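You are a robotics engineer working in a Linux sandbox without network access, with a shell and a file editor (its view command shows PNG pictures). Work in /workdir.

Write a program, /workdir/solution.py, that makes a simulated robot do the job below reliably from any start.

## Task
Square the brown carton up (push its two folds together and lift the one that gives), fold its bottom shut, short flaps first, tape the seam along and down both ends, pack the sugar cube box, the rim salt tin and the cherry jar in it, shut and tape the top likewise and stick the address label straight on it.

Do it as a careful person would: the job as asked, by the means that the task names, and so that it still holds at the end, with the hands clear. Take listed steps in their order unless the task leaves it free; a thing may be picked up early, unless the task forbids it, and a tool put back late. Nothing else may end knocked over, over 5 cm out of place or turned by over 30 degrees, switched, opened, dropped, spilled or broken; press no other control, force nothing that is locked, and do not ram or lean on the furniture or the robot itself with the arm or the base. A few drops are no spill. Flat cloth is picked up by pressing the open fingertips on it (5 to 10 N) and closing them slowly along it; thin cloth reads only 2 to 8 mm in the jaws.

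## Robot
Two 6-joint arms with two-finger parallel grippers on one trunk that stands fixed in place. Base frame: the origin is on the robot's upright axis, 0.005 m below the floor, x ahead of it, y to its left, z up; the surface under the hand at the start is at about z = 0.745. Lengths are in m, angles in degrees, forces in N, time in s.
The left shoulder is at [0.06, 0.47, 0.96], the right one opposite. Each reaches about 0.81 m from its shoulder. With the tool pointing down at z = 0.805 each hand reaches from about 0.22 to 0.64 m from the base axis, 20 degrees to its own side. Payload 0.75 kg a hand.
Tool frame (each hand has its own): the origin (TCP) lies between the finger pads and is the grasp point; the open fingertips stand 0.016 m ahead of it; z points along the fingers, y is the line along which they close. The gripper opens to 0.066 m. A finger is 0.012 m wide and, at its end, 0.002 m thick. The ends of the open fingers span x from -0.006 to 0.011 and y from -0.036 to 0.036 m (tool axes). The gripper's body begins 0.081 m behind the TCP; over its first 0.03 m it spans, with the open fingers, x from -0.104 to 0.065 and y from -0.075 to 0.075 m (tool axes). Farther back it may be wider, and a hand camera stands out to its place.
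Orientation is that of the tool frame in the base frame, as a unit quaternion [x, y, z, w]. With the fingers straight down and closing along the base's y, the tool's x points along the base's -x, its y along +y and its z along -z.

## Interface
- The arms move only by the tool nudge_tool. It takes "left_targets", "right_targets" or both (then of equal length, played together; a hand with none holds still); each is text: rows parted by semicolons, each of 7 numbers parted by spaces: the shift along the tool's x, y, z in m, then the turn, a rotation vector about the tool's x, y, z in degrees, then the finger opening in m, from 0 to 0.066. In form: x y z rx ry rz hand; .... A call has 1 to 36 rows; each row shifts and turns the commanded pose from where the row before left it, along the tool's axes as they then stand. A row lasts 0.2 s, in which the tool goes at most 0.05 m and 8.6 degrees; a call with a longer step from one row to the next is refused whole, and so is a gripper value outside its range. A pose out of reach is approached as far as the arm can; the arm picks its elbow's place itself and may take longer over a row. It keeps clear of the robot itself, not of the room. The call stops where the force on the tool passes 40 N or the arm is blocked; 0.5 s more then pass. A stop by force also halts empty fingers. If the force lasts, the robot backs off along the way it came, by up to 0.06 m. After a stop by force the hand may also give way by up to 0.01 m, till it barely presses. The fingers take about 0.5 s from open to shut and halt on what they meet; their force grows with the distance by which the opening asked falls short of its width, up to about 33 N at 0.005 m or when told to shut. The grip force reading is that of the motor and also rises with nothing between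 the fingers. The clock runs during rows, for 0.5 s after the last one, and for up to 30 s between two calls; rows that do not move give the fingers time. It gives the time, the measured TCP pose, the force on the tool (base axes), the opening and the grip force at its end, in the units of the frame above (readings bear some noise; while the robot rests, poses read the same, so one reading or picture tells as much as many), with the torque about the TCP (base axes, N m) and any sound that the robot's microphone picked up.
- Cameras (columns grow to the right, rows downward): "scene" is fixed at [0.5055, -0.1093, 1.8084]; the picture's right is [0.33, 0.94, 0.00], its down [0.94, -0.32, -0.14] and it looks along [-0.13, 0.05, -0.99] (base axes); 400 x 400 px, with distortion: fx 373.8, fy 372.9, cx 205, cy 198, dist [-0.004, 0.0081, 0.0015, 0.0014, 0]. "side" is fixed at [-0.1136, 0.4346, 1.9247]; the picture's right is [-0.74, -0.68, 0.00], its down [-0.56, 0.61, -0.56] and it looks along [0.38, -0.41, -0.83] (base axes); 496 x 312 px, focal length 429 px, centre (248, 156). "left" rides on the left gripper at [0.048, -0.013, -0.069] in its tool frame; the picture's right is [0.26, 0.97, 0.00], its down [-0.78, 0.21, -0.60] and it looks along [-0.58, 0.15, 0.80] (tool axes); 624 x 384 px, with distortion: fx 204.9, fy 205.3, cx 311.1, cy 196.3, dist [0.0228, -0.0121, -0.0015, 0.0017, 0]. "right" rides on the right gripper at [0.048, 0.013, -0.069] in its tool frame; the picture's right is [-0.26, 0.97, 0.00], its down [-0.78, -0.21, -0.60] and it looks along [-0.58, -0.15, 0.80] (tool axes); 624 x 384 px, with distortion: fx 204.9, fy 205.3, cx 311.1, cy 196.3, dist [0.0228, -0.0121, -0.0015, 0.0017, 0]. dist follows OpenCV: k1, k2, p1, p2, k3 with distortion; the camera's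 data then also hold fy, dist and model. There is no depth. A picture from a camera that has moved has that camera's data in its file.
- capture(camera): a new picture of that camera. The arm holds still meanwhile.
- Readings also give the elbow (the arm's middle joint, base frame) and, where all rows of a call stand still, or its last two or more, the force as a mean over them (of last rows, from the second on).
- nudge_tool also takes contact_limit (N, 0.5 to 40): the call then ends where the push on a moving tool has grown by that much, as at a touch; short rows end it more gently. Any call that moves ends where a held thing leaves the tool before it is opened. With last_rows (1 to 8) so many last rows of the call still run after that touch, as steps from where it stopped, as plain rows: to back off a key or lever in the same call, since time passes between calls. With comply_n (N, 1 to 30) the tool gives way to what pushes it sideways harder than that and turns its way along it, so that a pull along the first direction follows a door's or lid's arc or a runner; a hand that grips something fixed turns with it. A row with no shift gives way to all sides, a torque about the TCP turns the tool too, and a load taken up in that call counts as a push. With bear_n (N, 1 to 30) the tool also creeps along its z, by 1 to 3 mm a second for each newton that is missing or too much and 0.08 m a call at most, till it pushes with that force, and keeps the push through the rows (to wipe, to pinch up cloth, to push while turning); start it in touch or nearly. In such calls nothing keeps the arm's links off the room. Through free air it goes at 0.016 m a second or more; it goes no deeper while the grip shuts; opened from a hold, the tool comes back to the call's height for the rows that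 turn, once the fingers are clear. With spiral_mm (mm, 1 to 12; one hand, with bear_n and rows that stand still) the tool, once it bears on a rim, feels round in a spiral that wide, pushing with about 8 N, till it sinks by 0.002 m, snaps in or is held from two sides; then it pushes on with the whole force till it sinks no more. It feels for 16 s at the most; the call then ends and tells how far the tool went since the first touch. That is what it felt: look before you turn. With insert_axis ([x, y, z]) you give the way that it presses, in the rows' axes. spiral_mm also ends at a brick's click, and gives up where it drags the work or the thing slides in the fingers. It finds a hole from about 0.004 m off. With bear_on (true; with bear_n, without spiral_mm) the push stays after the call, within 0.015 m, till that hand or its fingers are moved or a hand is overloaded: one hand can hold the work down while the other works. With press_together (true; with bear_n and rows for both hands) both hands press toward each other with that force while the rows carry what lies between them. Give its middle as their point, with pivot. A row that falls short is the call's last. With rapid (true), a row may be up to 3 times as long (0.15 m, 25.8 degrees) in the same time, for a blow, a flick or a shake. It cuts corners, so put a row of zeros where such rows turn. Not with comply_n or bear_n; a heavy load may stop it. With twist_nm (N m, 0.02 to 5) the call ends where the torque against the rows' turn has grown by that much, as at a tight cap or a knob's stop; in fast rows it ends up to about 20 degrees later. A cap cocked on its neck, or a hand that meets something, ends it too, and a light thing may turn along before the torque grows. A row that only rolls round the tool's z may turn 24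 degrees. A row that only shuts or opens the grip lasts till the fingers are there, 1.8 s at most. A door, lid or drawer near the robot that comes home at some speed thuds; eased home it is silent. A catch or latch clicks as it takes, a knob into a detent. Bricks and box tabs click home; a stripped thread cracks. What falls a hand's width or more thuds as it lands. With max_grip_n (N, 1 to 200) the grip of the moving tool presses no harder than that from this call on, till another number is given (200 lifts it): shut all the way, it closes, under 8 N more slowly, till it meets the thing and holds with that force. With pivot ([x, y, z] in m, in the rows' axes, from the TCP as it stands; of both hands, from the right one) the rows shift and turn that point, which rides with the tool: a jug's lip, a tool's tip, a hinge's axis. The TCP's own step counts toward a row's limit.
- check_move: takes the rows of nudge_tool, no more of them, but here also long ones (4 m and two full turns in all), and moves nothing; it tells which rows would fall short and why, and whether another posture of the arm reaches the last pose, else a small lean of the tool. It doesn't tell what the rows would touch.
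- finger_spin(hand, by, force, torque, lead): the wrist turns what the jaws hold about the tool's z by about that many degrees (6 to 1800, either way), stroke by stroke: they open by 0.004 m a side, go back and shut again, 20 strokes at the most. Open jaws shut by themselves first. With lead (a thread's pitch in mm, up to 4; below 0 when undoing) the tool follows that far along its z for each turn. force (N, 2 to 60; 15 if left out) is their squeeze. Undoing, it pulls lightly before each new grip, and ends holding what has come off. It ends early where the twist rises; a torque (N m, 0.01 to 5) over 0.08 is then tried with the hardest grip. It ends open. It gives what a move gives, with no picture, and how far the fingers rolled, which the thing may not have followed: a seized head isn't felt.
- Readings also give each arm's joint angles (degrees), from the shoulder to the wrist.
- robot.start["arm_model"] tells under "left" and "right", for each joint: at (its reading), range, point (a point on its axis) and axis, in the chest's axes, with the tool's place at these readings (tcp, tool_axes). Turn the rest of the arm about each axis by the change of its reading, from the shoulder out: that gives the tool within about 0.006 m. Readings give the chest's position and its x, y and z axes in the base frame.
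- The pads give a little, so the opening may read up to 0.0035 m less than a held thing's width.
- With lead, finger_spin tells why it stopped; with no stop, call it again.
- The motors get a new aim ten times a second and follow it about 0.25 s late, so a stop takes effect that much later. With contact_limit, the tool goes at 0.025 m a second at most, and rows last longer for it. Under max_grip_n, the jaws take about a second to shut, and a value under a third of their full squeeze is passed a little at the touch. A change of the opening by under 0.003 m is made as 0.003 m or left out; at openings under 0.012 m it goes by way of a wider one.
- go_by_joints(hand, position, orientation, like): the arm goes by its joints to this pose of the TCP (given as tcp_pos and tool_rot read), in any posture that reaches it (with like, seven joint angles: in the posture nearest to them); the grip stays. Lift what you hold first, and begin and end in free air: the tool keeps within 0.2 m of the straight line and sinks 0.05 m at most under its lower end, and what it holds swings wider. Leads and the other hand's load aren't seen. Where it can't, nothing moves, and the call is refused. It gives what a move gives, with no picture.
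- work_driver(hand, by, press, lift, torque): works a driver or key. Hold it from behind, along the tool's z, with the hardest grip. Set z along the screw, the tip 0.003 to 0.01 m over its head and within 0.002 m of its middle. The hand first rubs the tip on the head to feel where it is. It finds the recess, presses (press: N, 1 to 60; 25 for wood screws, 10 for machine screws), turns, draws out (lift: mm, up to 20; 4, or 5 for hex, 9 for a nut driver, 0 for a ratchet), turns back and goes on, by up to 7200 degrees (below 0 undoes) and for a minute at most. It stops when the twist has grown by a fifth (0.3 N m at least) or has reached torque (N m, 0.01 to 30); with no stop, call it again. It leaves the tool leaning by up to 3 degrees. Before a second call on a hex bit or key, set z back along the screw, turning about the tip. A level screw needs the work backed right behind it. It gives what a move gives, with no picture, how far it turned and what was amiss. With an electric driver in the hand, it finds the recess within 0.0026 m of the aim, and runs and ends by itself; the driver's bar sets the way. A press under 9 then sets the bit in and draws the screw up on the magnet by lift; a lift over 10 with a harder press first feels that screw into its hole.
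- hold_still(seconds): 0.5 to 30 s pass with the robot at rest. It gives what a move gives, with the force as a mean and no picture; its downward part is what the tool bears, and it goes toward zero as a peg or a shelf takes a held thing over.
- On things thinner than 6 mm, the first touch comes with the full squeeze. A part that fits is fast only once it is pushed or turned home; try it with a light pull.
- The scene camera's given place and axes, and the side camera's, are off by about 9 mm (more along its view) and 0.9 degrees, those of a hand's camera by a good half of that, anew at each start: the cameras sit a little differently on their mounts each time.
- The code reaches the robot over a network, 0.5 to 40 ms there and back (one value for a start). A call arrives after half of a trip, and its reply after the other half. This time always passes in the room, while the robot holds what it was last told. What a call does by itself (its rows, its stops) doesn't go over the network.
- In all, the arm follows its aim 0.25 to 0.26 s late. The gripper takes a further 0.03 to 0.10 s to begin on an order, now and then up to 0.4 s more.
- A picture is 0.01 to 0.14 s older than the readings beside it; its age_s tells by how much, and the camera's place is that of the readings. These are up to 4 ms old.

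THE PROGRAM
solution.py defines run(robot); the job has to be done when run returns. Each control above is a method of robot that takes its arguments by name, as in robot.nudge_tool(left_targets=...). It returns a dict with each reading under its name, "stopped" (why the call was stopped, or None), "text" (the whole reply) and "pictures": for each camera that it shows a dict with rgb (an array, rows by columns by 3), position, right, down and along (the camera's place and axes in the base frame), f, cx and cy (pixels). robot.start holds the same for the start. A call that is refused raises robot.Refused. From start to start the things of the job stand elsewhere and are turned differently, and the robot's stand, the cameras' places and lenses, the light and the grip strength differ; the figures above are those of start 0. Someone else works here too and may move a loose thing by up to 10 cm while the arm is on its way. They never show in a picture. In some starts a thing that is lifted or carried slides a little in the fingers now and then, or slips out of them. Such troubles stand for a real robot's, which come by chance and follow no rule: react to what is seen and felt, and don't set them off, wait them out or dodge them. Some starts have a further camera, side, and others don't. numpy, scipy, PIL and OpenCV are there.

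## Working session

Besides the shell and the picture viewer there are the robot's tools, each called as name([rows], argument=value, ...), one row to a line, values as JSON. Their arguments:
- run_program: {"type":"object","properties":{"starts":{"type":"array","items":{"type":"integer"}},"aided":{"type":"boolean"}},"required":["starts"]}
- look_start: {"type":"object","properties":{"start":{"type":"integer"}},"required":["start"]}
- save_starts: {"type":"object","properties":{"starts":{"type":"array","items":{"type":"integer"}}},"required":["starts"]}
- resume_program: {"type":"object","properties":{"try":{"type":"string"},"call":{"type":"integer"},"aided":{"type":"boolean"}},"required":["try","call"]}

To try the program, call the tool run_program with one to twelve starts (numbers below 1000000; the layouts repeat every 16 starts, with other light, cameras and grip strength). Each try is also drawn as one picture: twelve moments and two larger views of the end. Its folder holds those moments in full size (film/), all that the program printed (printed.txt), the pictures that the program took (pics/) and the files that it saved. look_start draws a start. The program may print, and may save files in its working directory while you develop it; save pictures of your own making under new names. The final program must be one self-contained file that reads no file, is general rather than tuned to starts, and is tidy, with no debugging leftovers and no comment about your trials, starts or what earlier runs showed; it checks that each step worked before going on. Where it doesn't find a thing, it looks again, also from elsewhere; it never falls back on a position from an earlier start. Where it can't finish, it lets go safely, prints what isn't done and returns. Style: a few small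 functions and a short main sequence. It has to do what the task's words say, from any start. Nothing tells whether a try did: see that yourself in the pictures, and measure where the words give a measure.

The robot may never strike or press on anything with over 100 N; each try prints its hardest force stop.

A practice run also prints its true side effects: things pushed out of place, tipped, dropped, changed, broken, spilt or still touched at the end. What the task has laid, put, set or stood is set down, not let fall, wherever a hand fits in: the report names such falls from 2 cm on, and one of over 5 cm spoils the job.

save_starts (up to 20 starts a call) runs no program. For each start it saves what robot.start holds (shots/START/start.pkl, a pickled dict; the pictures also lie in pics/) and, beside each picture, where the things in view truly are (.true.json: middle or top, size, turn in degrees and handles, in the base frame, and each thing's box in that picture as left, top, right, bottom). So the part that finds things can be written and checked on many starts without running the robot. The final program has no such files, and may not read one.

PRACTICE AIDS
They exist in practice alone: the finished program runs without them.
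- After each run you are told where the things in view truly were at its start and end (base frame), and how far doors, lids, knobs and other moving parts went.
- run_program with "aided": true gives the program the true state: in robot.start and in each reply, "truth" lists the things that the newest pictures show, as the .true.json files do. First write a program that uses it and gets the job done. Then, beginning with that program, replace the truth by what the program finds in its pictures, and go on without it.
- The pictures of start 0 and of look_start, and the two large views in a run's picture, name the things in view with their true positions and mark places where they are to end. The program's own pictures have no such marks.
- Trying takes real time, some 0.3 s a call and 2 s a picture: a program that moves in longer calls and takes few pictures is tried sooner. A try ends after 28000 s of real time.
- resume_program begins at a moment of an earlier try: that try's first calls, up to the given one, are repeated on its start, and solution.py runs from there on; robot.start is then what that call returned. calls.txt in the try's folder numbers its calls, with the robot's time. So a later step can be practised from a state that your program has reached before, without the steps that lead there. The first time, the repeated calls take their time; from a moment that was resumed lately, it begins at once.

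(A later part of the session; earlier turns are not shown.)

```bash
cd /workdir && cat src/30_plan.py src/40_carton.py src/60_pack.py src/70_label.py
```

```text
# ---------------------------------------------------------------- planning

AMPLE = 0.015
ROBOT_BASE = [(-0.3, -0.8, 0.78), (0.186, 0.8, 0.846)]


class Rehearsal(Rig):
    """Goes through motions in thought and keeps the least room that they leave. Fails where that gets too small."""

    def __init__(self, cell, things, least):
        self.arms = self.left, self.right = [copy.copy(arm) for arm in cell.arms]
        self.table, self.least, self.room = cell.table, least, AMPLE
        solids = [(np.eye(4), np.array(ROBOT_BASE))] + [(thing.pose, box) for thing in things for box in thing.boxes]
        self.frames = np.array([inverse(pose @ shift(*box.mean(0))) for pose, box in solids])
        self.halves = np.array([np.diff(box, axis=0) / 2 for _, box in solids])

    def leave(self, room):
        self.room = min(self.room, room)
        require(self.room > self.least, "there is no room")

    def fill(self, points, radii=0.0):
        out = np.abs(points @ self.frames[:, :3, :3].transpose(0, 2, 1) + self.frames[:, None, :3, 3]) - self.halves
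        self.leave(np.min(np.linalg.norm(np.maximum(out, 0), axis=2) + np.minimum(out.max(2), 0) - radii))

    def stand(self, points):
        self.leave(AMPLE + min(cv2.pointPolygonTest(self.table, (x, y), True) for x, y, _ in points) / 3)

    def confirm(self, arm, thing):
        pass

    def holds(self, arm, low, high, name):
        pass

    def feel(self, steps, count, give):
        self.move({arm: [shift(*count / 3 * step) @ arm.aim] for arm, step in steps.items()})

    def touch_table(self, arm):
        self.move({arm: [shift(z=-0.012) @ arm.aim]})

    def trace(self, routes, step, degrees):
        paths = super().trace(routes, 0.03, 12)
        self.leave(min(arm.leeway(path) for arm, path in paths.items()))
        return paths

    def play(self, paths, **options):
        for arm, path in paths.items():
            balls = np.vstack([arm.balls(q) for q in path])
            self.fill(balls[:, :3], balls[:, 3])
            self.jump(arm, path[-1])

    def jump(self, arm, q):
        arm.goal = arm.reading = q - arm.offset
        return True

    def swing(self, goals, degrees=None):
        super().swing(goals, 15)


def rehearse(cell, motion, options, things, least=-0.004):
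    """The first option with which a motion leaves ample room among some things, or else the best; and that room."""
    best = None
    for option in options:
        rehearsal = Rehearsal(cell, things, least)
        try:
            motion(rehearsal, *option)
        except Failed:
            continue
        best, least = option, rehearsal.room + 0.001
        if least >= AMPLE:
            break
    require(best, "there is no room to " + motion.__name__.replace("_", " "))
    return best, least


def possible(cell, motion, options, things, least):
    try:
        return rehearse(cell, motion, options, things, least)[0]
    except Failed:
        return None


def choose(cell, motion, options, things):
    return rehearse(cell, motion, options, things)[0]


def perform(cell, motion, options, things):
    option = choose(cell, motion, options, things)
    motion(cell, *option)
    return option


# ---------------------------------------------------------------- squaring and turning the carton

def at_left_fold(flat, dip, z, lean=0):
    return flat @ shift(0, 0.125, z) @ turn(Y, -lean) @ tips((0, 0, 0), -90, dip)


def at_left_wall(flat, angle):
    """The fingertips on their way up the left wall when that has risen by an angle, the far one leading at first."""
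    height, dip, lead = (np.interp(angle, (52, 70, 90, 116), row) for row in ((0.014, 0.045, 0.078, 0.078), (77, 62, 45, 36), (1, 0.7, 0, 0)))
    point = (0.012, 0.119, 0.0035) + height * heading(-90, -angle) + 0.005 * heading(90, angle - 90)
    return flat @ shift(*point) @ turn(Y, -28 * lead) @ tips((0, 0, 0), -90, dip, 35 * lead) @ shift(y=-0.015)


def astride_fold(flat, angle, inward=0.0, swivel=80):
    """The open hand with one finger against the right fold and the other over the top wall, when the fold is open by an angle.

    While the carton is nearly flat the hand swivels, so that the finger's hard side pushes rather than its pad."""
    cos, sin = np.cos(np.radians(angle)), np.sin(np.radians(angle))
    swivel = np.interp(angle, (25, 55), (swivel, 0))
    y = -0.12 - (0.17 - inward) * cos + min(0.002 - 0.0035 * sin, (0.01 * cos - 0.0035) / sin) - 0.0067 * np.sin(np.radians(swivel))
    return flat @ tips((0, y, max((0.17 - inward) * sin - 0.006, 0.003)), 90 - swivel, 78, 90) @ shift(y=OPEN / 2)


def meet_folds(rig, flat, gap, swivel, dip=77, lean=0):
    """Sets the left fingers down at a gap from the flat carton's left fold and pushes it nearly there.

    Gives the pose in which it would touch them."""
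    left, right = rig.arms
    left.grip, right.grip = 0.03 - 0.0008 * lean, OPEN
    stops = [at_left_fold(flat @ shift(y=gap), dip, z, lean) for z in (0.03, 0.012, 0)]
    meets = [astride_fold(flat @ shift(0, y, z), 2, 0, swivel) for y, z in ((-0.014, 0.025), (-0.014, 0.006), (-0.014, 0), (gap - 0.009, 0))]
    rig.enter({left: stops, right: meets})
    rig.move({left: stops[1:2], right: meets[1:2]}, step=0.007)
    for arm in rig.arms:
        rig.touch_table(arm)
    rig.move({right: meets[2:]}, step=0.007)
    return flat @ shift(y=gap)


def slide_flat(rig, flat, end, gap, lean, dip, x):
    """Slides the flat carton over the table, held lightly by its folds."""
    left, right = rig.arms
    rig.fill(apply(flat.pose @ shift(y=gap - 0.009 - AMPLE), flat.points[flat.points[:, 1] > 0]))
    start, end = meet_folds(rig, flat.pose @ shift(x), gap, 0, dip, lean), end @ shift(x)
    rig.feel({left: -0.001 * start[:3, 1], right: 0.001 * start[:3, 1]}, 14, 0.003)
    start = start @ shift(y=(inverse(start) @ (left.aim - at_left_fold(start, dip, 0, lean)))[1, 3])
    rig.move({left: [at_left_fold(end, 77, 0.0015)], right: [end @ inverse(start) @ right.aim]}, step=0.005, degrees=2)
    rig.move({right: [astride_fold(end, 4, -0.015, 0)]}, step=0.006)


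def lift_fold(rig, flat, squeeze):
    """Pushes the flat carton's folds together and lifts the right one as it gives."""
    left, right = rig.arms
    spans = []
    for stages in ([(2, 0.012)], [(8, squeeze), (14, squeeze), (22, 0.014), (32, 0.009)]):
        rig.move({right: [astride_fold(flat, *stage) for stage in stages]}, step=0.004)
        spans.append(np.linalg.norm(apply(left.pose, (0, 0, 0.016)) - apply(right.pose, (0, -OPEN / 2, 0.008))))
    peek(rig, "gave %.4f" % (spans[0] - spans[1]), *rig.arms)
    if spans[1] > spans[0] - 0.005:
        rig.move({right: [astride_fold(flat, 3, inward) for inward in (0.008, -0.015)]}, step=0.006)
        raise Failed("the fold did not give")


def bend_past_square(rig, flat):
    """Leans the walls over as far as they go, so that they spring back to square."""
    left, right = rig.arms
    rig.fill(apply(flat @ shift(y=0.119) @ turn(X, 45), grid(span(UNFOLDED, 0.035), np.arange(0.02, 0.171, 0.025), [0])))
    rig.bear(right, 6)
    rig.move({left: [left.aim @ shift(z=-0.02), flat @ tips((0, 0.27, 0.2), -90, 40)]}, step=0.02)
    peek(rig, "alone", right)
    rig.move({right: [astride_fold(flat, angle) for angle in (120, 126, 132, 137, 137, 137)]}, step=0.008)
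    peek(rig, "bent", right)
    right.push = np.zeros(3)
    rig.move({right: [astride_fold(flat @ shift(z=0.0004 * (135 - angle)), angle) for angle in range(135, 84, -10)]}, step=0.008)


def open_flat(rig, flat, x, away, squeeze=0.022):
    """Opens the flat carton into a square tube, which slides `away` to the right meanwhile. Gives the tube's pose."""
    left, right = rig.arms
    flat = meet_folds(rig, flat @ shift(x), 0.009, 80)
    end = flat @ shift(y=-away)
    rig.fill(apply(flat @ shift(-x), grid((-UNFOLDED, UNFOLDED), np.linspace(-0.25, 0.05, 7), (0.01, 0.06, 0.11))))
    rig.stand(apply(end @ shift(-x), ring(0.07, 0, count=4)))
    lift_fold(rig, flat, squeeze)
    rig.move({left: [flat @ turn(Y, -lean, (-0.015, 0, 0)) @ at_left_fold(np.eye(4), 77, 0) for lean in (0, 28)],
              right: [astride_fold(flat, *stage) for stage in ((44, 0.006), (50, 0.005))]}, step=0.006, degrees=3.5)
    stages = [(between(flat, end, (angle - 52) / 64), angle) for angle in range(52, 117, 8)]
    rig.move({left: [at_left_wall(*stage) for stage in stages], right: [astride_fold(*stage) for stage in stages]}, step=0.007, degrees=3.5)
    peek(rig, "raised", *rig.arms)
    bend_past_square(rig, end)
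    return end @ shift(-x) @ turn(Z, -90)


def lay_out(cell):
    """Brings the flat carton to where both hands have room to open it. Gives the way to open it there."""
    flat, things, aways = cell.carton, cell.besides(cell.carton), (0.03, 0.06, 0.09, 0.12)

    def holds(end):
        return itertools.product([flat], [end], (0.009, 0.035, 0.06, 0.09), (0, 15, 28), (77, 98), (0, -0.035, 0.035))

    def open_the_carton(rig, end, away):
        open_flat(rig, end, 0, away)
        rehearse(cell, slide_flat, holds(end), things)

    for least in (0.006, 0.001, -0.003, -0.006):
        cell.locate(flat)
        way = possible(cell, open_flat, itertools.product([flat.pose], (0, -0.025, 0.025), aways), things, least)
        if way:
            return way
        end, _ = choose(cell, open_the_carton, itertools.product(work_places(flat, (5, 15, -5)), aways[1:3]), things)
        perform(cell, slide_flat, holds(end), things)
        flat.pose = end
    raise Failed("the flat carton does not slide")


def square_up(cell):
    """Opens the flat carton into a tube that lies on its side."""
    flat = cell.carton
    tube = cell.locate(Carton(open_flat(cell, *lay_out(cell)), 90, UNFOLDED, UNFOLDED), flat)
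    require(tube is not flat and abs(tube.skew) < 15, "the carton did not open")


def carry(rig, holds, frames):
    """Presses the carton between the hands and takes it through some frames. `holds` gives the hands' routes at a gap from it."""
    left, right = rig.arms
    along = frames[0][:3, 0]
    left.grip, right.grip = 0.0, OPEN
    rig.enter(holds(frames, 0.024))
    rig.move(holds(frames[:1], 0.007))
    rig.feel({left: 0.001 * along, right: -0.001 * along}, 15, 0.006)
    gap = (right.aim - holds(frames[:1], 0)[right][0])[:3, 3] @ along
    fingers(rig, "gap %.4f" % gap, *rig.arms)
    rig.move(holds(frames[1:], gap), step=0.007, degrees=4)
    fingers(rig, "carried", *rig.arms)
    rig.move(holds(frames[-1:], 0.028), step=0.007)


def roll_over(rig, carton, goal, spot, roll, high):
    """Lifts the carton between the fingertips, rolls it over and sets it down as `goal`.

    The end walls are held at a spot (y, z) of the carton. The right hand rolls it, and the left is only a pivot."""
    left, right = rig.arms
    rig.stand(apply(goal.pose, goal.corners * 0.6))
    stages = [(carton, 0), (carton, high), (carton.at(goal.pose), high),
              *((Carton(goal.pose, angle, *carton.ends), 0.018) for angle in np.linspace(carton.roll, goal.roll, 13)), (goal, -0.001)]
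    frames = [shift(z=lift) @ stage.frame for stage, lift in stages]
    for frame in frames[1:]:
        rig.fill(apply(frame @ inverse(carton.stance), carton.points))

    def holds(frames, gap):
        half = np.array([LONG + gap, 0.0008 * carton.skew, 0])
        middle = np.r_[np.radians(carton.skew) * spot[0], spot]
        rolled = [frame @ tips(middle + half, 180, 0, roll) for frame in frames]
        return {left: [tips(apply(frame, middle - half), yaw_of(frame), 9) for frame in frames],
                right: [pose @ turn(Y, -8 * pose[2, 0], (0, 0, 0.016)) for pose in rolled]}

    carry(rig, holds, frames)


def slide(rig, carton, end, dip):
    """Slides the standing carton over the table, held by its end walls."""
    left, right = rig.arms
    route = [between(carton.pose, end, share) for share in np.linspace(0, 1, 5)]
    rig.stand(apply(end, carton.corners * 0.6))
    rig.fill(np.vstack([apply(pose, carton.points) for pose in route[1:]]))

    def holds(frames, gap):
        return {left: [frame @ tips((-LONG - gap, 0, 0.03), 0, dip) for frame in frames],
                right: [frame @ tips((LONG + gap + 0.006, 0, 0.03), 0, 112) for frame in frames]}

    carry(rig, holds, [pose @ carton.stance for pose in route])


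def work_places(carton, yaws):
    """Places for the carton between the two arms, the handiest first."""
    return around(place(0.38, -0.18, carton.pose[2, 3], yaws[0]), np.arange(-0.06, 0.13, 0.02), span(0.125, 0.025), np.subtract(yaws, yaws[0]))


def tumbles(carton, rolls, spots):
    """The ways to roll the carton over to one of these rolls, held at one of these spots."""
    return ((carton, Carton(pose, roll, *carton.ends), *way) for pose in work_places(carton, (-72, -82, -62, -92, -102))
            for roll, *way in itertools.product(rolls, spots, (0, 180), (0.02, 0.09)))


def tumble(cell, ways):
    carton = cell.carton
    _, goal, *_ = perform(cell, roll_over, ways, cell.besides(carton))
    require(cell.locate(goal, carton) is goal, "the carton did not roll over")


# ---------------------------------------------------------------- the goods

SLOTS = {"sugar": (0.001, 76, (0, 180)), "tin": (-0.081, 115, (0,)), "jar": (0.082, 115, (180,))}


def reach_good(rig, side, good, grasp, then=()):
    arm = rig.arms[side]
    arm.grip = OPEN
    rig.enter({arm: [good.pose @ grasp @ shift(z=-0.1), good.pose @ grasp, *then]})
    rig.confirm(arm, good)
    rig.move({arm: [good.pose @ grasp @ shift(z=-0.06), good.pose @ grasp]})


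def move_good(rig, side, good, grasp, end, height):
    """Picks a good up, carries it at some height and sets it down."""
    arm, width = rig.arms[side], 2 * good.boxes[0, 1, 1]
    rig.stand([end[:3, 3]])

    def route():
        inward = 0.2 * (height - 0.085) * unit((arm.shoulder - good.pose[:3, 3]) * (1, 1, 0))
        return [pose @ grasp for pose in (shift(z=0.085) @ good.pose, shift(*inward + height * Z) @ good.pose, shift(z=height) @ end, end)]

    reach_good(rig, side, good, grasp, route())
    rig.jaws(arm, 0, 14)
    arm.grip = width
    arm.load = 0.1, np.c_[apply(inverse(grasp), line(*(good.boxes[0, :, 0] - good.boxes[0, :, 1]), 0, 0.025, 3)[[1, 0, 2]]), [0.02] * 3]
    for pose in route():
        rig.holds(arm, width - 0.008, width + 0.006, good.name)
        arm.grip = 0 if isinstance(rig, Cell) else width
        rig.move({arm: [pose]}, step=0.012, degrees=4)
    arm.load = NO_LOAD
    rig.jaws(arm, width + 0.01)
    rig.move({arm: [shift(z=height) @ arm.aim]}, step=0.015)


def grasps(good, dips):
    yaws = (0, 180) if len(good.yaws) > 1 else range(0, 360, 30)
    return [(yaw, tips((0, 0, good.boxes[0, 1, 2] / 2 - 0.008), yaw, dip)) for dip in dips for yaw in yaws]


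def set_aside(cell, name, zone):
    """Moves a good, with either hand, to a place off a zone from where the right hand can pack it."""
    good, dip = cell.things[name], SLOTS[name][1]
    things = [*cell.besides(good), zone]

    def ways(end):
        turns = (0, 180) if len(good.yaws) > 1 else (0, -40, 40)
        return [(side, good, grasp, end @ turn(Z, yaw), 0.085)
                for _, grasp in grasps(good, (90, 75, 62)) for side in (0, 1) for yaw in turns]

    def hand_over(rig, end):
        rig.fill(apply(end, good.points))
        rig.stand([end[:3, 3]])
        pickups = [(1, good.at(end), grasp) for _, grasp in grasps(good, [dip])]
        rig.leave(rehearse(cell, reach_good, pickups, cell.besides(good), rig.least)[1])
        rig.leave(rehearse(cell, move_good, ways(end), cell.besides(good), rig.least)[1])

    middle = place(0.3, 0.03, good.pose[2, 3], 90 * (len(good.yaws) > 1))
    end, = choose(cell, hand_over, zip(around(middle, span(0.15, 0.03), span(0.09, 0.03), (0, -35, 35)[:len(good.yaws)])), things)
    perform(cell, move_good, ways(end), cell.besides(good))
    good.pose = end


def pack(cell, name):
    """Puts a good in its place on the carton's floor."""
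    good, (x, dip, facings) = cell.things[name], SLOTS[name]
    carton = cell.locate(cell.carton)
    walls = Thing("walls", None, [np.sort(np.array(box) * (side, side, 1), 0) for side in (-1, 1) for box in (
        [(0.122, -WIDE, 0), (LONG, WIDE, 0.196)], [(-LONG, 0.087, 0), (LONG, WIDE, 0.2)])], None).at(carton.pose)

    def ways():
        return [(1, good, grasp, carton.pose @ place(x, 0, 0.009, facing - yaw), 0.23)
                for yaw, grasp in grasps(good, [dip]) for facing in facings]

    try:
        choose(cell, move_good, ways(), [*cell.besides(good, carton), walls])
    except Failed:
        set_aside(cell, name, carton)
    perform(cell, move_good, ways(), [*cell.besides(good, carton), walls])
    del cell.things[name]


# ---------------------------------------------------------------- the label

LABEL = shift(-0.01, 0.044, SHUT)


def stick_label(rig, feeder, frame, roll):
    """Peels the label off its feeder with the left hand, and dabs it down on the carton with the right."""
    left, right = rig.arms
    pinch, spot = tips([-0.04, 0, 0.073], 0, 20, roll), frame @ LABEL
    lay = [spot @ tips([x, 0, z], 0, 20, roll) for x, z in ((-0.02, 0.1), (-0.02, 0.055), (-0.034, 0.03), (-0.039, 0.012))]

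    def dab(x):
        press = spot @ tips([x, 0, 0], 180, 80)
        rig.move({right: [shift(z=0.015) @ right.aim, shift(z=0.015) @ press, press]}, step=0.008)
        rig.bear(right, 8)
        rig.bear(right, 0)

    left.grip, right.grip = OPEN, 0.04
    rig.enter({left: [feeder.pose @ tips([-0.06, 0, 0.19], 0, 55, roll), feeder.pose @ pinch, *lay]})
    rig.confirm(left, feeder)
    left.grip = 0.024
    rig.move({left: [feeder.pose @ shift(z=0.03) @ pinch @ shift(z=-0.05), feeder.pose @ pinch @ shift(z=-0.04), feeder.pose @ pinch]}, step=0.008)
    rig.jaws(left, 0)
    rig.move({left: [feeder.pose @ shift(x, 0, z) @ pinch for x, z in ((0, 0.015), (-0.02, 0.03), (-0.03, 0.08), (-0.03, 0.14))]}, step=0.006)
    rig.enter({right: [spot @ tips([x, 0, z], 180, 80) for x, z in ((0.09, 0.06), (0.047, 0), (-0.05, 0))]})
    rig.move({left: lay[:1]}, step=0.02)
    rig.move({left: lay[1:]}, step=0.006)
    for x in (0.047, 0.033, 0.019):
        dab(x)
    rig.jaws(left, 0.012)
    rig.move({left: [spot @ tips([x, 0, z], 0, 20, roll) for x, z in ((-0.08, 0.014), (-0.16, 0.05))]}, step=0.007)
    for x in (0.005, -0.009, -0.023, -0.037, -0.051):
        dab(x)
    rig.rise(left, right)


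def label(cell):
    feeder, carton = cell.things["feeder"], cell.carton
    perform(cell, stick_label, [(feeder, carton.frame, roll) for roll in (90, -90)], cell.besides(feeder, carton))
```

```bash
cd /workdir && cat dev/hooks.py dev/off.py g.sh e.sh last.sh tr.sh; cat old/dev/gunlib.py
```

```text
# ================= DEV HOOKS
import pickle, os, sys, traceback, time, builtins
np.set_printoptions(precision=3, suppress=True, linewidth=220)
REAL='/runs/' in os.getcwd()
def print(*a,**k):
    if REAL:
        with open('log.txt','a') as f: builtins.print(*a,**k,file=f)
    else: builtins.print(*a,**k)
class Spy:
    def __init__(s, robot): s.r=robot; s.start=robot.start; s.Refused=robot.Refused; s.n=0; s.H=[]; s.T={}; s.seen(robot.start); s.t=0
    def seen(s,o):
        for t in o.get('truth') or []: s.T[t['name']]=dict(t,n=s.n)
    def __getattr__(s,name):
        f=getattr(s.r,name)
        def call(**kw):
            try: o=f(**kw)
            except s.Refused as e: s.refused=getattr(s.__dict__,'refused',0)+1; raise
            s.n+=1; s.seen(o); s.H+=['%d:'%s.n+l[7:11] for l in o['text'].split('\n') if l.startswith('heard')]; s.t=o.get('time_s',s.t)
            ex=[l for l in o['text'].split('\n') if not l.startswith(('left_','right_','chest','time_s','taken','left joints','right joints','stops so','stopped in','heard: rip','heard: snap'))]
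            if ex or o['stopped']: print('  #%d'%s.n,name,o['stopped'],' | '.join(ex)[:260])
            return o
        return call
def fmt(o):
    if isinstance(o,Thing): return o.name.split()[-1]+fmt(o.pose)
    if isinstance(o,np.ndarray) and o.shape==(4,4): return '(%.3f %.3f %.0f)'%(o[0,3],o[1,3],yaw_of(o))
    if isinstance(o,(tuple,list)): return '['+' '.join(map(fmt,o))+']'
    return '%.3g'%o if isinstance(o,(float,np.floating)) else getattr(o,'__name__',str(o))
def show(rig,*arms,tag=''):
    for a in arms: print('#%d %s %s at'%(rig.robot.n,tag,a.side[0]),a.pose[:3,3],'err',((a.pose-a.aim)[:3,3]*1e3).round(1),'w %.4f'%a.width)
_possible=possible
def possible(*a): o=_possible(*a); print(' possible',a[1].__name__,fmt(o),end=';'); return o
_choose=choose
def choose(cell,motion,options,things):
    t=time.time(); o=_choose(cell,motion,options,things); r=Rehearsal(cell,things,-1); motion(r,*o)
    print(' plan %s %.0fs room %.0f'%(motion.__name__,time.time()-t,r.room*1e3),fmt(o)); return o
def true_frame(T,age=99999,now=0):
    g=lambda n:(lambda t:t if t and now-t['n']<age else None)(T.get('brown carton '+n if n else 'brown carton'))
    th=[g(n)['now'] for n in('left wall','right wall') if g(n)]+[180-g(n)['now'] for n in ['back wall'] if g(n)]; th=np.radians(th[0]) if th else np.pi/2
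    w=np.array([np.cos(th),np.sin(th),0]); n=np.array([np.sin(th),-np.cos(th),0])
    M={'front':(-.085*w-.002*Y,-Y,.0555),'back':(.085*w+.002*Y,Y,.0555),'left':(-.12*X-.002*n,-n,.0515),'right':(.12*X+.002*n,n,.0515)}; a=[];b=[]
    for k,(p,o,h) in M.items():
        t=g('' if k=='front' else k+' wall')
        if t: a.append(p); b.append(t['centre'])
        for e,s in(('bottom',1),('top',-1)):
            t=g('%s %s flap'%(k,e))
            if t: a.append(p+s*h*Z); b.append(t['pivot'])
    if len(a)<3: return None,0,''
    a,b=np.array(a),np.array(b); R_=Rotation.align_vectors(b-b.mean(0),a-a.mean(0))[0].as_matrix(); K=shift(*(b.mean(0)-R_@a.mean(0))); K[:3,:3]=R_
    fl=' | '.join(' '.join('%d'%g('%s %s flap'%(k,e))['now'] if g('%s %s flap'%(k,e)) else '?' for k in('left','right','front','back')) for e in('bottom','top'))
    return K,np.degrees(th),fl
def report(cell,tag,age=4):
    r=cell.robot; K,th,fl=true_frame(r.T,age,r.n); c=cell.carton; txt=''
    if K is not None:
        if isinstance(c,Carton):
            E=inverse(c.pose)@K; d=E[:3,3]-c.stance[:3,3]; txt='err %s yaw %.1f roll %.0f tilt %.1f'%((d*1e3).round(),yaw_of(E),np.degrees(np.arctan2(E[2,1],E[2,2])),np.degrees(E[2,0]))
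        else:
            t=r.T['brown carton']; txt='err %s yaw %.1f'%(((apply(inverse(c.pose),t['centre'])-[0,0,.002])*1e3).round(),t['yaw']+90-yaw_of(c.pose))
        txt+=' th %.0f fl %s'%(th,fl)
    print('#%d'%r.n,tag,txt,*r.H); r.H=[]
def fingers(cell,tag,*arms):
    if not(REAL and isinstance(cell,Cell)): return
    r=cell.robot; r.capture(camera='side' if 'side' in CAMS else 'scene'); K,th,fl=true_frame(r.T,1,r.n)
    if K is None: return print(tag,'unseen')
    E=inverse(cell.carton.pose)@K
    print('#%d'%r.n,tag,'roll %.0f th %.0f'%(np.degrees(np.arctan2(E[2,1],E[2,2])),th),*['%s%s f%.0f'%(a.side[0],(apply(inverse(K)@a.pose,[(0,s*a.width/2,.016) for s in ((-1,1) if a.width>.005 else [0])])*1e3).round().ravel(),np.linalg.norm(a.force)) for a in arms],'lag %.0f'%(1e3*sum(abs((a.aim-a.pose)[:3,3]@K[:3,0]) for a in arms)))
def truth_locate(cell,*shapes,**k):
    if not REAL: cell.carton=shapes[0]; return shapes[0]
    r=cell.robot; r.capture(camera='side' if 'side' in CAMS else 'scene'); K,th,fl=true_frame(r.T,1,r.n); c=min(shapes,key=lambda s:abs(abs(K[2,2])-abs(s.stance[2,2])))
    c.pose=place(*K[:2,3],c.pose[2,3],yaw_of(K)); cell.carton=c; report(cell,'TL',1); return c
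def peek(cell,tag='',*arms):
    if REAL and isinstance(cell,Cell):
        cell.robot.capture(camera='side' if 'side' in CAMS else 'scene'); report(cell,'  '+tag+' '+' '.join(a.side[0]+str((((inverse(cell.carton.pose)@a.pose)-(inverse(cell.carton.pose)@a.aim))[:3,3]*1e3).round()) for a in arms),1)
_play=Rig.play
def play(s,paths,**o):
    def tr():
        if REAL:
            with open('trace.txt','a') as f: builtins.print(s.robot.n,[x.name for x in traceback.extract_stack() if x.name not in('play','tr','move','<module>')][-1][:12],*['%s%s e%s f%s w%.1f'%(a.side[0],(a.pose[:3,3]*1e3).round().astype(int),((a.pose-a.aim)[:3,3]*1e3).round(1),a.force.round().astype(int),a.width*1e3) for a in s.arms if a in paths or np.abs(a.pose-a.aim)[:3,3].max()>.004],file=f)
            with open('joints.pkl','ab') as f: pickle.dump([(s.robot.n,a.side,a.goal,a.reading,a.drift,a.force,a.offset,a.load[0],a.push) for a in paths],f)
    try: _play(s,paths,**o)
    finally: tr()
Rig.play=play
_touch=Cell.touch_table
def touch_table(s,a): z=a.shoulder[2]; _touch(s,a); print('  touch %s %.1f'%(a.side[0],(z-a.shoulder[2])*1e3),end='')
Cell.touch_table=touch_table
CAMS=[]; HITS=[]
_fit=fit_carton
def fit_carton(v,c): o=_fit(v,c); HITS.append(int(o[2])); return o
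_locate=Cell.locate
def locate(cell,*shapes,**k):
    HITS.clear(); was=shapes[0].pose
    try: return _locate(cell,*shapes,**k)
    finally: save(cell,'loc%d'%cell.robot.n,0); report(cell,'LOC %s moved %s skew %.0f hits %s'%(fmt(cell.carton.pose),fmt(inverse(was)@cell.carton.pose),getattr(cell.carton,'skew',0),HITS))
Cell.locate=locate
_search=search
def search(*a): o=_search(*a); search.score=o[1]; return o
_spot=Thing.spot
TRUE={'flat carton':('brown carton',90),'label feeder':('address label',90),'tape gun':('red tape gun',0),'leaflet':('leaflet',90)}
def spot(s,views,near,reach):
    ok=_spot(s,views,near,reach); n,dy=TRUE.get(s.name,(s.name,0)); t=SPY[0].T.get(n) if SPY else None
    print('  spot',s.name.split()[-1],'%.2f'%search.score,fmt(s.pose) if ok else 'NO',*([((s.pose[:2,3]-t['centre'][:2])*1e3).round(),'%.0f'%wrap(yaw_of(s.pose)-t['yaw']-dy) if len(s.yaws)>1 else ''] if t and ok else []),end=';' if reach>.21 else '\n'); return ok
Thing.spot=spot; SPY=[]
_look=Camera.look
def look(s,robot):
    rgb=robot.capture(camera=s.name)['pictures'][s.name]['rgb']; v=View(s,rgb)
    if REAL:
        with open('views.pkl','ab') as f: pickle.dump((robot.n,s.name,v.reading,v.pose,cv2.imencode('.png',rgb)[1]),f)
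    return v
Camera.look=look
class _P(pickle.Pickler):
    def persistent_id(s,o): return o.__name__ if isinstance(o,type) and o in (Cell,Arm,Camera,Thing,Carton) else 'robot' if isinstance(o,Spy) else None
class _U(pickle.Unpickler):
    def persistent_load(s,n): return globals().get(n)
def save(cell,name,say=1):
    if REAL: _P(open(name+'.pkl','wb')).dump((cell.robot.n,list(CAMS),cell))
    if REAL and say: print('SAVED',name,'@',cell.robot.n,'t %.0f real %.0f'%(cell.robot.t,time.time()-T0))
def load(path,robot=None):
    n,cams,cell=_U(open('/workdir/runs/'+path+'.pkl','rb')).load(); CAMS[:]=cams; cell.robot=robot
    if robot: robot.n=n
    c=cell.carton
    if isinstance(c,Carton): cell.carton=Carton(c.pose,c.roll,*c.ends); cell.carton.skew=c.skew
    fresh={t.name:t for t in known_things().values()}
    for t in cell.besides():
        if t.name in fresh: t.marks,t.boxes=fresh[t.name].marks,fresh[t.name].boxes
    return cell
T0=time.time()
def steps(robot,path,*todo):
    cell=begin(robot,path)
    try:
        for f in todo: f(cell); save(cell,'%s%d'%(f.__name__.strip('<>'),cell.robot.n))
    except Failed as e: print('FAILED',e,[f.name for f in traceback.extract_tb(e.__traceback__)][1:]); peek(cell); save(cell,'fail')
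def begin(robot,path=None):
    spy=Spy(robot); SPY[:]=[spy]
    if path: return load(path,spy)
    CAMS[:]=list(robot.start['pictures']); return Cell(spy)
def probe(cell,tag,a):
    if not REAL: return False
    I=inverse(cell.carton.pose); e=I[:3,:3]@(a.pose-a.aim)[:3,3]
    peek(cell,'%s F%s rot%s'%(tag,(I[:3,:3]@a.force).round(),np.degrees(rotvec(I@a.pose@inverse(I@a.aim))).round()),a); return np.linalg.norm(e)>.012
def gun_true(cell,tag=''):
    if not(REAL and isinstance(cell,Cell)): return
    r=cell.robot
    for cam in ['side']*('side' in CAMS)+['scene','right']:
        r.capture(camera=cam); t=r.T.get('red tape gun')
        if t and t['n']==r.n: break
    else: return print('gun unseen')
    I=GUN_GRASP@inverse(cell.right.pose); a=apply(I,t['centre']); d=a-apply(I,t['handles'][0])
    print('#%d gun'%r.n,tag,(a*1e3).round(),'in %.1f out %.1f w %.1f'%(np.degrees(np.arctan2(d[1],np.hypot(d[0],d[2])))-11.2,np.degrees(np.arctan2(d[2],d[0])),cell.right.width*1e3))
import os; os.environ["OMP_NUM_THREADS"]="1"; os.environ["OPENBLAS_NUM_THREADS"]="1"
import sys,pickle,glob
for f in sorted(glob.glob('/workdir/src/*.py'))+['/workdir/dev/hooks.py']: exec(compile(open(f).read(),f,'exec'))
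sys.path.insert(0,'/workdir')
from montage import montage
class _R:
    Refused=KeyError; n=0; T={}; H=[]
    def __init__(s,k=4): s.start=pickle.load(open('/workdir/shots/%d/start.pkl'%k,'rb'))
WORLD=pickle.load(open('/workdir/dev/world.pkl','rb'))
class Dry(Cell):
    def play(s,paths,**o):
        for a,p in paths.items(): s.jump(a,p[-1])
    def jump(s,a,q): a.goal=a.reading=q-a.offset; return True
    def wait(s): pass
    def confirm(s,*a): pass
    def holds(s,*a): pass
    feel=Rehearsal.feel; touch_table=Rehearsal.touch_table
    def locate(s,*shapes,arms=None):
        s.watch(arms or s.arms,apply(shapes[0].pose,.06*Z),0.37); s.carton=shapes[0]; return s.carton
def dry(k):
    c=Dry(_R(k%16)); flat=c.carton; flat.pose=WORLD[k]['flat'].copy()
    for n,t in c.things.items(): t.pose=WORLD[k][n].copy()
    c.table=cv2.convexHull(np.vstack([apply(t.pose,t.points*(.8 if t is flat else 1)) for t in c.besides()])[:,:2].astype(np.float32)); c.gun_home=c.things['gun'].pose
    return c
def views_of(run,cell,ns=None):
    f=open('/workdir/runs/%s/views.pkl'%run,'rb'); out=[]; cams={c.name:c for c in cell.cameras.values()}
    while True:
        try: n,name,reading,pose,png=pickle.load(f)
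        except EOFError: return out
        if ns is None or n in ns:
            rgb=cv2.imdecode(png,1); v=View(cams[name],rgb); v.rgb,v.reading,v.n=rgb,reading,n; v.pose=pose; out.append(v)
def rectify(v,T,xr,yr,res=.001):
    xs=np.arange(*xr,res); ys=np.arange(*yr,res)[::-1]; G=np.stack(np.meshgrid(xs,ys),-1); uv=v.project(apply(T,np.dstack([G,0*G[...,0]]))).astype(np.float32)
    im=cv2.remap(v.rgb[...,::-1].copy(),uv[...,0],uv[...,1],cv2.INTER_CUBIC)
    for x in np.arange(np.ceil(xr[0]/.02),xr[1]/.02):
        for y in np.arange(np.ceil(yr[0]/.02),yr[1]/.02): cv2.drawMarker(im,(int(round((x*.02-xr[0])/res)),int(round((ys[0]-y*.02)/res))),(255,0,0),cv2.MARKER_CROSS,11 if x==y==0 else 3)
    return im
def cropat(v,p,r,size=120,pts=None):
    u=v.project(np.array([p]))[0]; k=r*v.camera.focal[0]/np.linalg.norm(p-v.pose[:3,3])*(1+.5*np.sum(((u-v.camera.centre)/v.camera.focal)**2)); s=size/2/k
    M=np.array([[s,0,size/2-s*u[0]],[0,s,size/2-s*u[1]]]); im=cv2.warpAffine(v.rgb[...,::-1].copy(),M,(size,size),flags=cv2.INTER_CUBIC)
    if pts is not None:
        for q in v.project(pts): cv2.circle(im,tuple((M@np.r_[q,1]).round().clip(-999,999).astype(int)),1,(255,0,0),-1)
    return im
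class Top:
    def __init__(s,k=240,txt=''):
        s.k=k; s.im=np.full((int(k*.95),int(k*1.3),3),255,np.uint8); s.poly(np.array([[0,-.65,0],[.18,-.65,0],[.18,.65,0],[0,.65,0]]),(150,150,150))
        for x in np.arange(0,1,.1):
            for y in np.arange(-.8,.5,.1): cv2.circle(s.im,tuple(s.px(np.array([[x,y]]))[0]),int(abs(y)<.01),(120,120,120),-1)
        for y in (-.47,.47): cv2.circle(s.im,tuple(s.px(np.array([[.06,y]]))[0]),4,(0,0,0),-1)
        cv2.putText(s.im,txt,(2,12),0,.45,(0,0,0)); cv2.rectangle(s.im,(0,0),s.im.shape[1::-1],(0,0,0))
    def px(s,p): return np.c_[(.48-p[:,1])*s.k,(.95-p[:,0])*s.k].round().astype(np.int32)
    def poly(s,p,c): cv2.polylines(s.im,[cv2.convexHull(s.px(p))],True,c,1,cv2.LINE_AA)
    def things(s,th):
        for k,t in th.items():
            for b in t.boxes if t.pose is not None else []: s.poly(apply(t.pose,grid(*b.T)),dict(flat=(30,90,160),sugar=(200,0,200),tin=(0,150,0),jar=(0,170,220),gun=(0,0,220)).get(k,(60,60,60)))
        return s
def why(cell,motion,option,things):
    names=['base']+[t.name.split()[-1] for t in things for b in t.boxes]; worst={}
    class W(Rehearsal):
        def leave(s,room): s.k=getattr(s,'k','joint'); worst[s.k]=min(worst.get(s.k,1),room); s.k='joint'
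        def stand(s,p): s.k='table'; super().stand(p)
        def fill(s,points,radii=0.):
            out=np.abs(points@s.frames[:,:3,:3].transpose(0,2,1)+s.frames[:,None,:3,3])-s.halves; d=np.linalg.norm(np.maximum(out,0),axis=2)+np.minimum(out.max(2),0)-radii
            for n,row in zip(names,d): j=row.argmin(); s.k=n+('/r%d'%(radii[j]*1e3) if np.ndim(radii) else '/box'); s.leave(row[j])
    try: motion(W(cell,things,-1),*option)
    except Failed as e: worst[str(e)]=-1
    return ' '.join('%s=%d'%(k,v*1e3) for k,v in sorted(worst.items(),key=lambda kv:kv[1]) if v<AMPLE-.001)
def choose(cell,motion,options,things):
    t=time.time(); options,o2=itertools.tee(options)
    try: o=_choose(cell,motion,options,things)
    except Failed: o=next(o2); print('NO',motion.__name__,fmt(o),why(cell,motion,o,things)); raise
    print('%s %.0fs'%(motion.__name__,time.time()-t),fmt(o).replace('carton',''),why(cell,motion,o,things),end='; '); return o

def survey_of(run):
    k=int(run.split('start')[1]); c=Cell(_R(k))
    if run[:3]=='056':
        ds,T=pickle.load(open('/workdir/runs/%s/views.pkl'%run,'rb')); cams={a and a.side:k for a,k in c.cameras.items()}; vs=[]
        for d in ds: v=View(cams[d['arm']],d['rgb']); v.rgb=d['rgb']; v.reading=d.get('reading'); v.settle(); vs.append(v)
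        return c,vs
    vs=views_of(run,c,range(38)); [v.settle() for v in vs]; return c,vs
def dryload(path):
    c=load(path,_R()); c.__class__=Dry; c.look=lambda *a:[]; return c
# g.sh path 'step,step' [extra code]
cd /workdir; printf '%b\ndef go(c):\n    for f in (%s,): f(c)\ndef run(robot): steps(robot,"%s",%s)\n' "$3" "$2" "$1" "$2" > dev/rg.py; if [ -n "$DRY" ]; then sh d.sh rg $1; else sh b.sh rg; fi
cd /workdir; (echo "exec(open('/workdir/dev/ed.py').read())"; cat) | python3 -
cd /workdir; N=${N:-$(ls runs | sort | tail -1 | cut -d_ -f1)}; for D in runs/${N}_*; do echo "== $D"; cat $D/log.txt 2>/dev/null | grep -v "${V:-^$}" | sed 's/  */ /g; s/\b0\././g; s/\[ /[/g; s/\. / /g; s/\.\]/]/g; s/carton(/(/g' | cut -c1-${W:-330}; done
cd /workdir; awk -v a=$2 -v b=$3 '$1>=a && $1<=b' runs/$1/trace.txt | grep -v "${V:-^$}" | sed 's/  */ /g; s/\[ /[/g; s/\. / /g; s/\.\]/]/g; s/ \]/]/g'
NOSE=shift(.140,-.051,.029)   # roller centre in G
def gunpose(p,lead,phi):
    # roller centre at p, handle (-x) at phi from the lead direction, z = up x lead
    d=heading(lead); h=d*np.cos(np.radians(phi))+Z*np.sin(np.radians(phi)); gz=np.cross(Z,d)
    T=shift(*p); T[:3,:3]=np.column_stack([-h,np.cross(gz,-h),gz]); return T
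def gun_in_hand(rig,hold,cam='side'):
    rig.robot.capture(camera=cam); t=rig.robot.T['red tape gun']; N=rig.right.pose@inverse(hold)
    a=apply(inverse(N),t['centre']); b=apply(inverse(N),t['handles'][0]); d=a-b
    print('   gun mid err',((a-[-.14,.051,0])*1e3).round(0),'in-plane %.1f out %.1f'%(np.degrees(np.arctan2(d[1],d[0])-np.arctan2(.0185,.0934)),np.degrees(np.arctan2(d[2],d[0]))),'' if t['n']==rig.robot.n else 'OLD',rig.reply['right_ft_torque'])
def tape_state(rig,hold,tag='',cams=('side',)):
    R=rig.right; t=rig.robot.H; rig.robot.H=[]; F=R.force; dq=np.degrees(R.reading-R.goal).round(1)
    k=carton_true(rig,cams,True); N=inverse(k)@R.pose@inverse(hold)
    G=rig.robot.T.get('red tape gun'); txt=''
    if G and G['n']>rig.robot.n-len(cams):
        m,h=apply(inverse(k),G['centre']),apply(inverse(k),G['handles'][0]); d=m-h; phi=np.degrees(np.arctan2(-d[2],d[0]))+11.2; P=apply(gunpose(m,180,phi),[.14,-.051,0]); sl=d[1]/.0934
        txt='TRUE x %.3f y %.3f z %.3f phi %.0f lean %.1f'%(P[0],m[1]+sl*.14,P[2],phi,np.degrees(sl))
    print('#%d'%rig.robot.n,tag,N[:3,3],txt,'w %.1f'%(R.width*1e3),'K',k[:2,3],'%.0f'%yaw_of(k),*t); return k

class Taper:
    def __init__(s,rig,K,hold): s.rig,s.K,s.hold=rig,K,hold; s.lean=0; s.y=0
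    def g(s,x,z,phi,fx=0,fz=0):
        N=gunpose([x,s.y,z],180,phi); F=np.array([fx,0,fz]); T=N@s.hold; P=apply(T,[0,0,.012]); ax=T[:3,0]
        return s.K@shift(*(F*.002))@turn(ax,20*np.cross(N[:3,3]-P,F)@ax,P)@turn(T[:3,1],s.lean,P)@T
    def go(s,*p,step=.005):
        s.rig.move({s.rig.right:[s.g(*a) for a in p]},step=step,degrees=step*500); return tape_state(s.rig,s.hold,p[-1])
    def bear(s,f):
        L=s.rig.left
        for k in (.5,1): L.push=-Z*f*k; s.rig.move({L:[L.aim]})
W,H=.1365,.0705

def true_hold(rig,hold):
    if 'DRY' in globals(): return inverse(NOSE)@turn(Y,-20,[-.033,0,.022])@NOSE@hold
    rig.robot.capture(camera='side'); t=rig.robot.T['red tape gun']; G=rig.right.pose@inverse(NOSE@hold)
    a=apply(inverse(G),t['centre']); d=a-apply(inverse(G),t['handles'][0]); print('   in hand',a,np.degrees(np.arctan2(d[2],d[0])))
    return inverse(shift(a[0],0,a[2])@turn(Y,-np.degrees(np.arctan2(d[2],d[0])))@shift(z=-.029)@NOSE)@NOSE@hold

def shut(rig,K):
    L,R=rig.left,rig.right
    def where(*arms):
        show(rig,*arms); return carton_true(rig)
    p=lambda a,x=-.085:K@shift(x,.087,.056)@turn(X,a)@tips([0,0,.058],0,12)
    L.grip=R.grip=0.0
    sl=lambda a,**k:K@tips(flap_point(X,a,.062,0,**k),0,np.interp(a,[0,90],[35,55]))
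    sr=lambda a,**k:K@tips(flap_point(-X,a,np.interp(a,[0,60],[.07,.062]),0,**k),0,90)
    A=[*range(0,111,10),110,110,100,85,70,55]
    rt={L:[sl(0,gap=.03)]+[sl(a,gap=.003) for a in A],R:[sr(0,gap=.035)]+[sr(a,gap=np.interp(a,[0,90],[.01,.003])) for a in A]}
    rig.enter(rt,K[2,3]+.19); rig.move({a:r[:14] for a,r in rt.items()},step=.012); where(L,R); rig.move({a:r[14:] for a,r in rt.items()},step=.012)
    rig.move({L:[shift(z=.01)@L.aim@shift(z=-.06)],R:[shift(z=.04)@R.aim]}); K=where(); L.grip=.05
    rig.enter({L:[p(0,-.17),p(0),p(70)]},K[2,3]+.1)
    w=lambda z:K@shift(.016,-.062,.0515-.012+z)@turn(X,-8)@tips([0,0,0],0,70,90)
    R.grip=.066
    rig.enter({R:[w(.11),w(0)]},K[2,3]+.19); rig.move({R:[w(-.008)]},step=.01); where(R)
    rig.move({L:[p(0)]},step=.012); rig.jaws({L:0})
    rig.move({L:[p(a) for a in range(0,51,10)]},step=.008,degrees=4); where(L)
    rig.move({R:[w(.12)]},step=.012); where(R); rig.move({L:[p(60),p(70)]},step=.008,degrees=4); R.grip=.03
    r=lambda a,**k:K@tips(flap_point(Y,a,np.interp(a,[40,70],[.07,.06]),np.interp(a,[70,80],[-.06,.05]),**k),90,np.interp(a,[0,60,80,90],[45,60,60,80]))
    rig.enter({R:[r(0,gap=.04),r(90)]},K[2,3]+.19)
    rig.move({R:[r(a,gap=.002) for a in range(0,91,10)]},step=.01); where(R)
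    rig.jaws({L:.02}); rig.move({L:[L.aim@shift(z=-.07)]}); K=where(L); L.grip=.066
    l=lambda a,**k:K@tips(flap_point(-Y,a,.064,-.05,**k),-28,40)@shift(0,-.034,0)
    rig.enter({L:[l(25,gap=.03),l(90)]},K[2,3]+.19)
    rig.move({L:[l(a,gap=.003) for a in range(30,91,10)]},step=.01); L.push=-8*Z; rig.move({L:[L.aim]})
    rig.rise(R); return where(L)
def tape(rig,K,G):
    L,R=rig.left,rig.right
    T=G@tips([-.032,-.019,.020],0,56,180); R.grip=.04; hold=inverse(G@NOSE)@T
    rig.enter({R:[shift(z=.08)@T,T]}); rig.move({R:[T]}); rig.jaws({R:0}); R.load=(.42,apply(inverse(hold),[-.13,.05,0]))
    rig.move({R:[shift(z=.09)@T]},step=.008); hold=true_hold(rig,hold)
    rig.move({R:[shift(z=.30)@T]}); t=Taper(rig,K,hold); go,g=t.go,t.g; up=R.q
    q=R.entry([g(.17,.10,100),g(.14,.01,130),g(.137,.07,90),g(0,.07,80),g(-.137,.07,50),g(-.137,0,15)])
    rig.swing({R:q},4); go((.16,.005,118),step=.015)
    go((W,.005,118)); t.bear(18)
    go((W,.005,118,-4.5)); go((W,.048,118,-4.5)); go((W,H,110,-3)); go((.095,H,84,0,-7)); go((.06,H,80,0,-7))
    L.push=0*Z; side=K@tips([-.03,.066,.058],-35,32,-30); L.grip=0
    rig.move({L:[shift(z=.025)@L.aim,shift(z=.02)@side,side]},step=.01); t.bear(22); show(rig,L)
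    go((-.02,H,80,0,-7)); go((-.122,H,80,0,-7)); go((-.122,H,78),(-.13,H,45),(-.14,.064,25),(-.14,.056,22))
    go((-W,.056,22,4.5)); go((-W,.03,22,4.5)); go((-W,0.01,22,4.5)); go((-W-.005,.01,40)); go((-W-.012,-.005,65)); go((-W-.03,-.02,75)); go((-W-.09,0,75)); go((-W-.08,.1,75))
    L.push=0*Z; rig.move({L:[shift(z=.05)@side]})
    rig.move({R:[g(0,.15,80)]}); rig.swing({R:up},4); rig.move({R:[shift(z=.07)@T]}); rig.move({R:[T]},step=.006); R.load=(0,0*Z); rig.jaws({R:.045}); rig.move({R:[shift(z=.1)@T]}); gun_true(rig,'side')
    rig.rise(L,R); return carton_true(rig)

def upright(K): return K if K[2,2]>0 else K@turn(X,180)
def palm(K,side,roll,lean,z,depth=.005):
    T=K@tips([side*(.124-depth),0,z],90+90*side,0,roll)
    return T@turn(Y,-lean*T[2,0],[.0025,0,.016])
def flip(rig,K,table):
    L,R=rig.left,rig.right; L.grip=R.grip=.06; x,y,z=K[:3,3]; yaw=-58; K=place(x,y,z,yaw); d=-.025; D=.005
    def at(a,lift=.02):
        r=np.radians(a); low=.089*abs(np.sin(r))+(.142 if a<90 else .06)*abs(np.cos(r))
        return place(x,y,table+max(low+lift,np.interp(a,[0,60,120,180],[0,.17,.14,0])),yaw)@turn(X,a)
    Ks=[K]+[at(a) for a in range(0,181,6)]+[at(180,-.001)]
    h={L:lambda k,dd:palm(k,-1,195,10,d,dd),R:lambda k,dd:palm(k,1,180,10,d,dd)}
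    rig.enter({a:[f(K,-.02)]+[f(k,D) for k in Ks] for a,f in h.items()})
    for ks in (Ks[:1],Ks[1:3],Ks[3:17],Ks[17:-1],Ks[-1:]):
        rig.move({a:[f(k,D) for k in ks] for a,f in h.items()},step=.008 if len(ks)<3 else .03); show(rig,L,R); carton_true(rig)
    rig.move({a:[f(Ks[-1],-.02)] for a,f in h.items()},step=.005); rig.rise(L,R); return upright(carton_true(rig))
```

```bash
cd /workdir && cat dev/vw.py d.sh b.sh; N=092 sh last.sh; cat tmp/x.txt; C=1 COLS=1 python3 dev/vw.py 092_start9 091_start9/shut0 275 280 1.6
```

```text
# usage: vw.py run pkl n0 n1 [scale]: views with card map and believed carton
exec(open('dev/off.py').read())
run,pk,n0,n1=sys.argv[1:5]; c=load(run+'/'+pk); ims=[]
for v in views_of(run,c,range(int(n0),int(n1)+1)):
    im=v.rgb[...,::-1].copy(); cv2.putText(im,str(v.n),(5,25),0,.9,(0,0,255),2); ims.append(im)
    if os.environ.get('C'): k=v.card; m=np.repeat((np.nan_to_num(k).clip(0,1)*255).astype(np.uint8)[...,None],3,2); m[np.isnan(k)]=(200,0,0); ims.append(m)
montage(ims,'tmp/v.png',int(os.environ.get('COLS',6 if os.environ.get('C') else 3)),float(sys.argv[5]) if len(sys.argv)>5 else .35)
# d.sh rN path : dry-run go(cell)
cd /workdir; python3 -c "
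exec(open('dev/off.py').read()); exec(open('dev/$1.py').read()); go(dryload('$2')); print('dry ok')" 2>&1 | tail -${3:-4} && sh b.sh $1
cd /workdir; cat src/*.py dev/hooks.py dev/$1.py > solution.py; python3 -m py_compile solution.py && echo built
== runs/092_start9
 spot gun .95 (.421 -.632 -12) [2 -] -1
#273 gun [-5 -2 34] in -.1 out .4 w 21.8
#277 gun [-6 -3 35] in -.5 out .0 w 21.8
#284 gun [-6 -4 35] in -.0 out -.3 w 21.8
SAVED t286 @ 286 t 465 real 144
def t(cell):
    gun=cell.things['gun']; r=cell.right
    take_gun(cell,gun); gun_true(cell); cell.look(r); cell.rise(r); gun_true(cell); cell.look(r)
    cell.enter({r:[roller_at(cell.carton.frame,*s) for s in ((.16,.12,100),(.155,.012,118),(0,.07,80),(-.14,.04,22))]}); gun_true(cell); cell.look(r)Traceback (most recent call last):
  File "/workdir/dev/vw.py", line 3, in <module>
    run,pk,n0,n1=sys.argv[1:5]; c=load(run+'/'+pk); ims=[]
                                  ~~~~^^^^^^^^^^^^
  File "/workdir/dev/hooks.py", line 118, in load
    n,cams,cell=_U(open('/workdir/runs/'+path+'.pkl','rb')).load(); CAMS[:]=cams; cell.robot=robot
                   ~~~~^^^^^^^^^^^^^^^^^^^^^^^^^^^^^^^^^^^
FileNotFoundError: [Errno 2] No such file or directory: '/workdir/runs/092_start9/091_start9/shut0.pkl'
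```

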